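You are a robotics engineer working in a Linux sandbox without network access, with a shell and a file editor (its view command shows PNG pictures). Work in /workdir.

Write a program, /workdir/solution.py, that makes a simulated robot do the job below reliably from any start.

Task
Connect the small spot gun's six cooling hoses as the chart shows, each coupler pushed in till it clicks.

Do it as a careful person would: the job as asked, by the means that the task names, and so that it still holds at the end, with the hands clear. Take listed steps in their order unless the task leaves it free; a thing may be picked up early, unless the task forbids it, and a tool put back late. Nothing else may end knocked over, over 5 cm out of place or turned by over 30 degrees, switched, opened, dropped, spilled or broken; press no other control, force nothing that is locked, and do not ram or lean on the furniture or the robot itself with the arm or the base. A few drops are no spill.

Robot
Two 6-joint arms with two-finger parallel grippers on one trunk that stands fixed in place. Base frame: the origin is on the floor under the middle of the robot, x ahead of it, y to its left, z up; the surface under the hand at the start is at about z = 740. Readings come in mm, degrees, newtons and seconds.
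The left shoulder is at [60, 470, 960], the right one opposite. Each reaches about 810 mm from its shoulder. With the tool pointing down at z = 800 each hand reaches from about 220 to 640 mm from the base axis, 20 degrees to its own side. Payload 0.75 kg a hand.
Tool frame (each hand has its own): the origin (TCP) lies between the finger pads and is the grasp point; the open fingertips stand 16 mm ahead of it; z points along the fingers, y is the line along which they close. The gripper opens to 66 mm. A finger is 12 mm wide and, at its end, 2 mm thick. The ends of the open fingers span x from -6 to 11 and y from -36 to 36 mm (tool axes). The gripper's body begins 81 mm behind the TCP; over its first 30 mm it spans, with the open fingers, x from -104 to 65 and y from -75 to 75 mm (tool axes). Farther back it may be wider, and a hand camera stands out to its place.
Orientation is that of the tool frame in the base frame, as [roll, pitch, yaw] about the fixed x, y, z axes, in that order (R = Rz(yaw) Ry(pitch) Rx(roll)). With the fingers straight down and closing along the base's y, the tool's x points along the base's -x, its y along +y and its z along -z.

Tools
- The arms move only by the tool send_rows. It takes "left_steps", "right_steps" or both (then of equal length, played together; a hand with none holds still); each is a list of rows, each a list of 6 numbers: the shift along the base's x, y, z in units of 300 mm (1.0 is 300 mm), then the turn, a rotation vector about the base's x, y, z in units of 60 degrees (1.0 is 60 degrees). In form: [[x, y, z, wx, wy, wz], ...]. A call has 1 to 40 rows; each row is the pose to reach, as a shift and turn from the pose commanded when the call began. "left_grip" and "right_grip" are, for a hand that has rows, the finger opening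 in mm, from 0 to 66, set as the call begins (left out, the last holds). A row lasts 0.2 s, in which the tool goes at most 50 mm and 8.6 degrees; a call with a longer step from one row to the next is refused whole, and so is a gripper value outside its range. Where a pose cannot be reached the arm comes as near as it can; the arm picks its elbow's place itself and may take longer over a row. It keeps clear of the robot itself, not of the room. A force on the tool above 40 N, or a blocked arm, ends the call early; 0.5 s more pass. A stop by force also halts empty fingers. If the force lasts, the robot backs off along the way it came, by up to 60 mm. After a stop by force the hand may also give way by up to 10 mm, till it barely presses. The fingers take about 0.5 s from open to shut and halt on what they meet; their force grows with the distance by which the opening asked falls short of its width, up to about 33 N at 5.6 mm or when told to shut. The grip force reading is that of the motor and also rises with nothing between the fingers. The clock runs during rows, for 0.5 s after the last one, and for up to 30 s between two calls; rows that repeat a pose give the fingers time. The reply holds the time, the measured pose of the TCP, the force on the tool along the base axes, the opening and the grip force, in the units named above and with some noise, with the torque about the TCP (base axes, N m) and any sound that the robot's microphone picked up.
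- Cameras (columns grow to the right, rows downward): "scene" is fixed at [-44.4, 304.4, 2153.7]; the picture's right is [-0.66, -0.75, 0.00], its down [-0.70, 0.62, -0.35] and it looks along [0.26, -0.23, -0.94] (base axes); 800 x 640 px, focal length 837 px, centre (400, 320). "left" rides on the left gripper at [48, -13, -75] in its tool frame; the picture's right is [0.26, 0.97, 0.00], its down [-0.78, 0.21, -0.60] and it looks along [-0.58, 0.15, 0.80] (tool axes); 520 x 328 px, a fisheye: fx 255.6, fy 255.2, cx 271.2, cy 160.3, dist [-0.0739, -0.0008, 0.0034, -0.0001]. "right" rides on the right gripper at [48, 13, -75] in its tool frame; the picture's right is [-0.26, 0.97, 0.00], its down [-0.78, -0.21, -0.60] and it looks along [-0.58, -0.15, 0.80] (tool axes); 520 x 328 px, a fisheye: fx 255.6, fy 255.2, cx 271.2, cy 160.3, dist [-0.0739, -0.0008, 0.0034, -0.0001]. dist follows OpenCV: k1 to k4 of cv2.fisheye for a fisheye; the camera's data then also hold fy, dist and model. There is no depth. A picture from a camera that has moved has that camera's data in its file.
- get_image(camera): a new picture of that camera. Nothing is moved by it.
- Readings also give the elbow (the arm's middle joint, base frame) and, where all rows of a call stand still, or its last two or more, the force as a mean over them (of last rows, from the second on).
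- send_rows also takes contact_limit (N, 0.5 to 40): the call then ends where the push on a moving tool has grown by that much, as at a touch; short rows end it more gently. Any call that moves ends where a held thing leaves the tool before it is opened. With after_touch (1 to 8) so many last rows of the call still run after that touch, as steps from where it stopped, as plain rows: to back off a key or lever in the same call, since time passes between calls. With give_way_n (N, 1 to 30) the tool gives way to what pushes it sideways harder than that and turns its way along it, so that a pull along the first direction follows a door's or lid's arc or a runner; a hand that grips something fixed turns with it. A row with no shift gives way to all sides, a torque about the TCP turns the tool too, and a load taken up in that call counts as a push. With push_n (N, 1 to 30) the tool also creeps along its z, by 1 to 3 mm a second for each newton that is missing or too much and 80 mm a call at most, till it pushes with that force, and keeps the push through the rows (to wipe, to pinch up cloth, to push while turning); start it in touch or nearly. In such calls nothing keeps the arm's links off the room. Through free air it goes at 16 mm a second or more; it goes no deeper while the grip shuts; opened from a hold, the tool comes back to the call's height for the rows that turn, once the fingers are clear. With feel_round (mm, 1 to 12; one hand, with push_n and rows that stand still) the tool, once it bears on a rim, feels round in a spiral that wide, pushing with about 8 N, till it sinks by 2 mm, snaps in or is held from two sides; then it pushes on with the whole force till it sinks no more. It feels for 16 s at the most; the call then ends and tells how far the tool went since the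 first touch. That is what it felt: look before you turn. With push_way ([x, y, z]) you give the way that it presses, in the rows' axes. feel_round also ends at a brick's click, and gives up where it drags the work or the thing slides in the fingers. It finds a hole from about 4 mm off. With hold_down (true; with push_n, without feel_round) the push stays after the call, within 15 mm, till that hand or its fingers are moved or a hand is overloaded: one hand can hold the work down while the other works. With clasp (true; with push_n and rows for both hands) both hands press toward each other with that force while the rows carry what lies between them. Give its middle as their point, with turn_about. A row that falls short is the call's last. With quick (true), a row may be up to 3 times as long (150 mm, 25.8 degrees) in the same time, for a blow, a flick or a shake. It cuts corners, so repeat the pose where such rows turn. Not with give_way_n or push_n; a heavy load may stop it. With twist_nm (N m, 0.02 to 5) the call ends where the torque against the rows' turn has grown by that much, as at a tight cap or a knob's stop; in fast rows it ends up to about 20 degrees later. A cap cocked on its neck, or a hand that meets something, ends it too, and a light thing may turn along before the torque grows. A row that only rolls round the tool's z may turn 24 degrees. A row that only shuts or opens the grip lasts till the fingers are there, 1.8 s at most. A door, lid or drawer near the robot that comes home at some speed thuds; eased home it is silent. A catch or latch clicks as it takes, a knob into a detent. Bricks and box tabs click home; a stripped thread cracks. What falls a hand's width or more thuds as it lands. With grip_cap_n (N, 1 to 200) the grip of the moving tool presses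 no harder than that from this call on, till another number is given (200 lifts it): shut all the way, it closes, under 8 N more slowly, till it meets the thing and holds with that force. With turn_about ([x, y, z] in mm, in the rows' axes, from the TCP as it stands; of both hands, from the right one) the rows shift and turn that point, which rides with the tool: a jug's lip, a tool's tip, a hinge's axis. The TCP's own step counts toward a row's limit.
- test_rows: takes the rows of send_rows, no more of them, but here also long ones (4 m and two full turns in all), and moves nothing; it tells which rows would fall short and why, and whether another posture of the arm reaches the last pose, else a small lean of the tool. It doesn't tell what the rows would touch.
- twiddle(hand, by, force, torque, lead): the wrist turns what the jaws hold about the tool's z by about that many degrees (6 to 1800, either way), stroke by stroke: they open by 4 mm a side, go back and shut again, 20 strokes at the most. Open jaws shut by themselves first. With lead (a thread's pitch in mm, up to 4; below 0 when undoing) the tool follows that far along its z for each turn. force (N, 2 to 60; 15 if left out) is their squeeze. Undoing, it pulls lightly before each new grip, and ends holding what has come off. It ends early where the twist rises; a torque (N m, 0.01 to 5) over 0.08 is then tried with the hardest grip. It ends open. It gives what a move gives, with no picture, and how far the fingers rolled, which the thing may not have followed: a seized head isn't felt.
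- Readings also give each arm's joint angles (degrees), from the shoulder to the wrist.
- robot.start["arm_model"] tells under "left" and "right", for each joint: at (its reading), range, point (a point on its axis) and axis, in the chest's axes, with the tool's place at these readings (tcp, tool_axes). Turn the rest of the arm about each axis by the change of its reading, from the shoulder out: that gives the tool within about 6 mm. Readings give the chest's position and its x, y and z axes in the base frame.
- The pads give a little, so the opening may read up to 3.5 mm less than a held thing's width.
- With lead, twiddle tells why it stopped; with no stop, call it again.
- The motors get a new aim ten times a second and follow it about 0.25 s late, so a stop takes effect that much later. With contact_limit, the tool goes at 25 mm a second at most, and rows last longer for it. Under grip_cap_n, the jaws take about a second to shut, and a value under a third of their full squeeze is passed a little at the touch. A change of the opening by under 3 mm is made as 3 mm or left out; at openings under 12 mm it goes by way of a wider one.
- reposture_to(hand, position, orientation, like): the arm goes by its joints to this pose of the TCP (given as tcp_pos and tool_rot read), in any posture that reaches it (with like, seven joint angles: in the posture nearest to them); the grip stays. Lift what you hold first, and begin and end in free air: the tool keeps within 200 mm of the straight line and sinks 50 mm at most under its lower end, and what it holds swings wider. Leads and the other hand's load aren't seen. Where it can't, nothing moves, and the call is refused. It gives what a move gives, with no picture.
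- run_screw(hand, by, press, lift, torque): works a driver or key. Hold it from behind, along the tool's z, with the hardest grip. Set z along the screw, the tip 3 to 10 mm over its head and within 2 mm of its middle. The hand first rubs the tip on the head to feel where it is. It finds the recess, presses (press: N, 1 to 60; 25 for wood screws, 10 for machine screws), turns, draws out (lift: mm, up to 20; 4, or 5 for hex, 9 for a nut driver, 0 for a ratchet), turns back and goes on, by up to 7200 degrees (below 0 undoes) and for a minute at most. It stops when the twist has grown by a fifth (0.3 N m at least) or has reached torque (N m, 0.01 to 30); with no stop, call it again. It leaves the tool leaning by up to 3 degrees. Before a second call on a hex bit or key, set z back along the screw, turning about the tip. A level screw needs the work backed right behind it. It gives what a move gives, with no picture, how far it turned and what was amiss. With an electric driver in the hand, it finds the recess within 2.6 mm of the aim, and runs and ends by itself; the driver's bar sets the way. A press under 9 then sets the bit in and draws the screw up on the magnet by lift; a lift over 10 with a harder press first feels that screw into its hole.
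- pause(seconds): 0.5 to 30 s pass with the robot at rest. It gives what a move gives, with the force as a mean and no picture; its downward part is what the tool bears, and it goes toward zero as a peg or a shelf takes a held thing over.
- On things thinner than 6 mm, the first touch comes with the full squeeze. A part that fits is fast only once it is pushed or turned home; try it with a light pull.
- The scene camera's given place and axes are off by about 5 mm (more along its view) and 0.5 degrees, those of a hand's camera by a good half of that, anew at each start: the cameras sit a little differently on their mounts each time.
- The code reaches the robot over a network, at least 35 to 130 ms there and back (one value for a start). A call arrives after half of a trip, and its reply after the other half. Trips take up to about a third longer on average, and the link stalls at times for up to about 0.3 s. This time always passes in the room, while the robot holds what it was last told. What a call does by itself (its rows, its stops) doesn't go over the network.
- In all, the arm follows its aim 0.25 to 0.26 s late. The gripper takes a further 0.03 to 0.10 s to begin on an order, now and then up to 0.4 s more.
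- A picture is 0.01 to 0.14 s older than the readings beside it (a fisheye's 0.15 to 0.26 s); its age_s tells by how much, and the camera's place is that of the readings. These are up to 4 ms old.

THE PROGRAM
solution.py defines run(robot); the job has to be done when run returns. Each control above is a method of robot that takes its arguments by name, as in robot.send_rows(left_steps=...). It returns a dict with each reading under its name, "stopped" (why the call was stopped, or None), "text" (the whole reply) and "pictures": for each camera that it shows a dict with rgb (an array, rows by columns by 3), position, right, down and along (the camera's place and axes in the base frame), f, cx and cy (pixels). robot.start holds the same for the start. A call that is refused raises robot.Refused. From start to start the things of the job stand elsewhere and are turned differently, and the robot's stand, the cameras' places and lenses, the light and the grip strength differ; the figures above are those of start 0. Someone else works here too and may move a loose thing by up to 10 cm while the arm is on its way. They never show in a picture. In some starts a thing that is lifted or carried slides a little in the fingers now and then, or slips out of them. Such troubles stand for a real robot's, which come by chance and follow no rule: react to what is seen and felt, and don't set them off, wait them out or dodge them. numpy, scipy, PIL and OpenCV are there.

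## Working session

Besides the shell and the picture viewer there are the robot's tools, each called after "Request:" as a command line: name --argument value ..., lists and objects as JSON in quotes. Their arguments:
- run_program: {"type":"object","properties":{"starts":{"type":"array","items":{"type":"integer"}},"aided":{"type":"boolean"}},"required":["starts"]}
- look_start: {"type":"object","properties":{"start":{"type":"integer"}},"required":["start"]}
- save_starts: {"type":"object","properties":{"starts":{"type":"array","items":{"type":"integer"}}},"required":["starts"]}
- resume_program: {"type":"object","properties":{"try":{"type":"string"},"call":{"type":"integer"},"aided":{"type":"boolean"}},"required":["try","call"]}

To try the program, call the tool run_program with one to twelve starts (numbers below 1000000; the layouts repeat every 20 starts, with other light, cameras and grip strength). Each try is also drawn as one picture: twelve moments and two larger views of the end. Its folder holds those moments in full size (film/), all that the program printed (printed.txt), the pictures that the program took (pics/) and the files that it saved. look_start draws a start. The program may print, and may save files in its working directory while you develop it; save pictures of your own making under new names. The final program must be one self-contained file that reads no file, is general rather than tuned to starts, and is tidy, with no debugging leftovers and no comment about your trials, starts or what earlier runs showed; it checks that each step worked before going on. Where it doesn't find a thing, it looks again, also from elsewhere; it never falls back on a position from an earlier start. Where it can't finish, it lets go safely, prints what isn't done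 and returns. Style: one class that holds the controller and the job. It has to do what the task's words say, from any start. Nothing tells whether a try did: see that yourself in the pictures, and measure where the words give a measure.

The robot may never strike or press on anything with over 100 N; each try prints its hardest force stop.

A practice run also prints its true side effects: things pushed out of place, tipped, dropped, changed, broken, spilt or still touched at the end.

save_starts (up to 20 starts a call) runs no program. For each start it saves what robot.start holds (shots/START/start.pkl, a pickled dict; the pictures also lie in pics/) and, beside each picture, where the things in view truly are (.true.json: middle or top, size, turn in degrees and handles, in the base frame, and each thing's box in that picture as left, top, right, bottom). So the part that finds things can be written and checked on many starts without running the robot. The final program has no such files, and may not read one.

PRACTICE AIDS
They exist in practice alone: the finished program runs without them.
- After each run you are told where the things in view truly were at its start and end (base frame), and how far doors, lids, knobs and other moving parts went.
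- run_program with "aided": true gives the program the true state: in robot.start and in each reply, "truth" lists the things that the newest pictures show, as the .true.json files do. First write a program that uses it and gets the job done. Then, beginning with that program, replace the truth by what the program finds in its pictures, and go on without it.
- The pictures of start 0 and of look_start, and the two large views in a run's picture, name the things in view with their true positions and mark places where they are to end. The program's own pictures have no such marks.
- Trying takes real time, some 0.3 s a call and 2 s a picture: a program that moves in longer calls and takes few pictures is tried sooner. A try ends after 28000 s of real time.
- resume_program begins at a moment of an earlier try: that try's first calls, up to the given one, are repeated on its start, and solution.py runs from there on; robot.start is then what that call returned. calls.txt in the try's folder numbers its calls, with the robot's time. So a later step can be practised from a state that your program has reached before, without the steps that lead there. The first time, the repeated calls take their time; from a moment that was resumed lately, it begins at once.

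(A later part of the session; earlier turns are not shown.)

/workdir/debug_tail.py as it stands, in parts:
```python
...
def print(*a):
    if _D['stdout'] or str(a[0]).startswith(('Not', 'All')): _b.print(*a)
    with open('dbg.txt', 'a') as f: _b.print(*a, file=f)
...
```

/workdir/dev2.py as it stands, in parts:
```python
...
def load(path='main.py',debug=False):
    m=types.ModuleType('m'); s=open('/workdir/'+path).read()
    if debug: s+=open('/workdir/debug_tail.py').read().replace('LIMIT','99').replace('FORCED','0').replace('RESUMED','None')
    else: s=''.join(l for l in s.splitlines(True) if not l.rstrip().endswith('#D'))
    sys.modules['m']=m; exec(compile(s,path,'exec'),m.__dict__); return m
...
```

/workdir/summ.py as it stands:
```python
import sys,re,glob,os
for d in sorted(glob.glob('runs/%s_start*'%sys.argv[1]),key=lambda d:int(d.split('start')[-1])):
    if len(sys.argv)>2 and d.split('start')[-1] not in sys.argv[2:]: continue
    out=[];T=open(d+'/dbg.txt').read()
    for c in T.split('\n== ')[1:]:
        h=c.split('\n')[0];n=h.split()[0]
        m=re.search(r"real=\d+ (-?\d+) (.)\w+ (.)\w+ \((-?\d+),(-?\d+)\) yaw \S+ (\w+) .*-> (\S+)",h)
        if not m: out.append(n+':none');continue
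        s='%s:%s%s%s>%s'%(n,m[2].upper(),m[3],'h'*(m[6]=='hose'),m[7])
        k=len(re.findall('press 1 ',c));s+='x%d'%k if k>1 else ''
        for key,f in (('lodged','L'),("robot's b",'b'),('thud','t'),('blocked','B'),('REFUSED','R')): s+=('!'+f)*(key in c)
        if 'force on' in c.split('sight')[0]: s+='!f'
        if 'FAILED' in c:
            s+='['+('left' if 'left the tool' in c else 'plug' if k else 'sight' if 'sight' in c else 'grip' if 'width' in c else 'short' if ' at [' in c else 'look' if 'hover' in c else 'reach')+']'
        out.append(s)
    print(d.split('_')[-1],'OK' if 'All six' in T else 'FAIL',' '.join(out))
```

View /workdir/runs/062_start275/film.png

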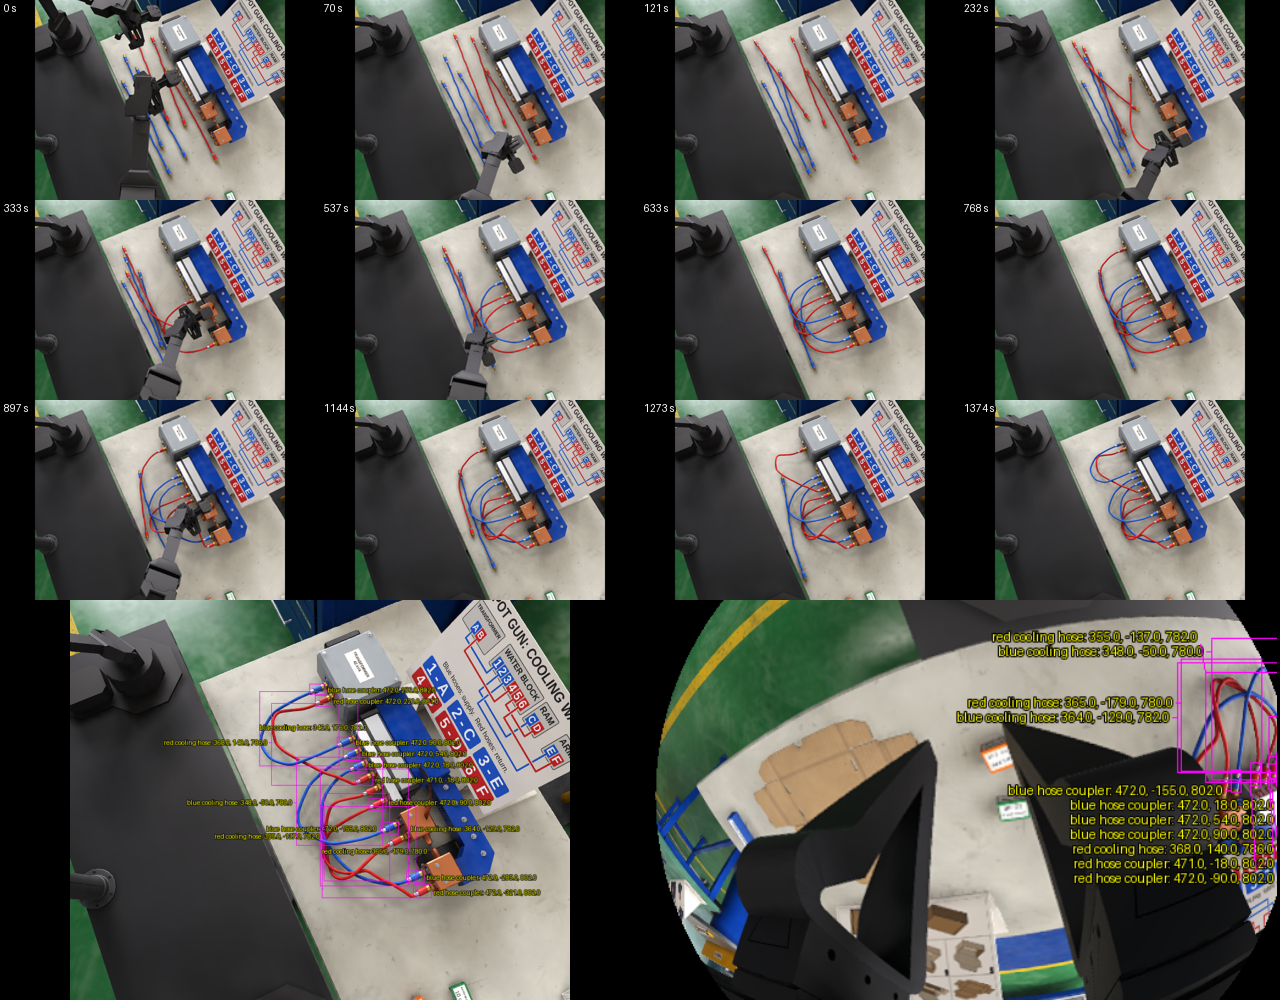

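```bash
cd /workdir && cat > t73.py <<'EOF'
import glob,json,numpy as np,cv2,os
tiles=[]
for d in sorted(glob.glob('runs/062_start*')):
    f=sorted(glob.glob(d+'/pics/*scene.png'),key=lambda f:int(os.path.basename(f).split('_')[0]))[-1]
    c=json.load(open(f[:-4]+'.json')); im=cv2.imread(f)
    X,Y=np.meshgrid(np.linspace(600,260,255),np.linspace(400,-400,600),indexing='ij')
    P=np.stack([X,Y,np.full_like(X,790)],-1)-c['position']; z=P@np.array(c['along'])
    u=c['cx']+c['f']*(P@np.array(c['right']))/z; v=c['cy']+c['f']*(P@np.array(c['down']))/z
    t=cv2.remap(im,u.astype('f4'),v.astype('f4'),cv2.INTER_CUBIC); cv2.putText(t,d[-3:],(4,245),0,.7,(0,255,255),2); tiles.append(t)
cv2.imwrite('v/ends062.png',np.vstack([np.hstack(tiles[i:i+3]) for i in range(0,12,3)]))
EOF
python3 t73.py; grep -n "'!t'\|!t\|thud" summ.py debug_tail.py | cut -c1-220; for d in runs/061_start*; do echo $d snaps $(grep -c "SNAP" $d/dbg.txt) thuds $(grep -c thud $d/dbg.txt) left $(grep -c "left the tool" $d/dbg.txt); done; grep -h "thud\|left the tool" runs/061_start*/dbg.txt | cut -c1-170
```

```text
summ.py:11:        for key,f in (('lodged','L'),("robot's b",'b'),('thud','t'),('blocked','B'),('REFUSED','R')): s+=('!'+f)*(key in c)
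runs/061_start242 snaps 12 thuds 0 left 0
runs/061_start244 snaps 12 thuds 0 left 0
runs/061_start245 snaps 12 thuds 1 left 0
runs/061_start246 snaps 12 thuds 0 left 0
runs/061_start247 snaps 12 thuds 0 left 1
runs/061_start248 snaps 12 thuds 0 left 0
runs/061_start249 snaps 12 thuds 0 left 0
runs/061_start250 snaps 12 thuds 0 left 0
runs/061_start251 snaps 12 thuds 3 left 3
runs/061_start254 snaps 12 thuds 0 left 0
runs/061_start256 snaps 12 thuds 0 left 0
runs/061_start259 snaps 12 thuds 0 left 0
   !! 276.6 left ['heard: thud']
   !! 779.3 left ['stopped in row 4 (left hand): the held thing left the tool; the commanded pose is now']
   !! 68.3 left ['heard: thud', 'stopped in row 11 (left hand): the held thing left the tool; the commanded pose is no']
   !! 273.3 right ['heard: thud', 'stopped in row 12 (right hand): the held thing left the tool; the commanded pose is n']
   !! 671.9 right ['heard: thud', 'stopped in row 11 (right hand): the held thing left the tool; the commanded pose is n']
```

View /workdir/v/ends062.png

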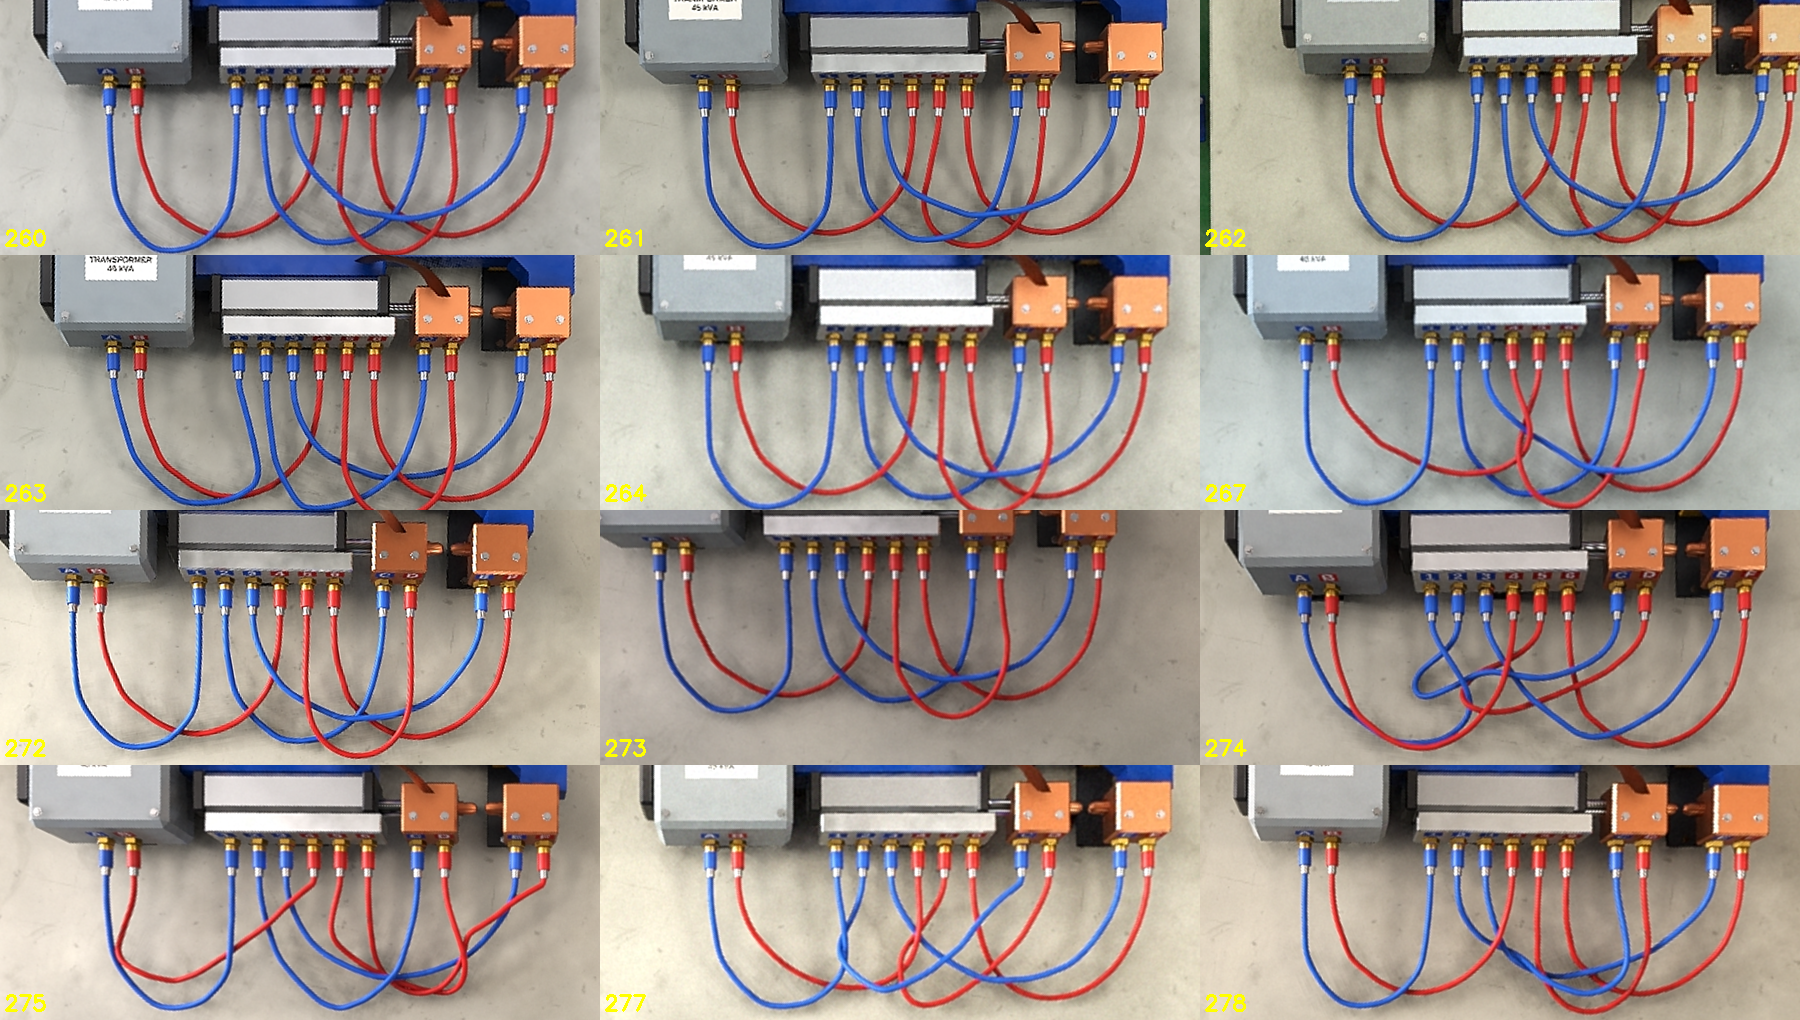

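```bash
cd /workdir && cmp solution.py runs/062_start278/solution.py && echo "delivered file = tested file"; grep -nE "#|\"\"\"" solution.py | grep -iE "trial|debug|earlier|practice|truth|todo|start [0-9]|runs? " ; grep -nE "truth|open\(|imwrite|pickle|DEBUG|#D" solution.py; grep -c "^class " solution.py; python3 -c "import solution; print(callable(solution.run))"
```

```text
delivered file = tested file
744:    """The pose near T, by random trials, at which the edges fit best; doubt is T's error along and about its axes."""
1
True
```

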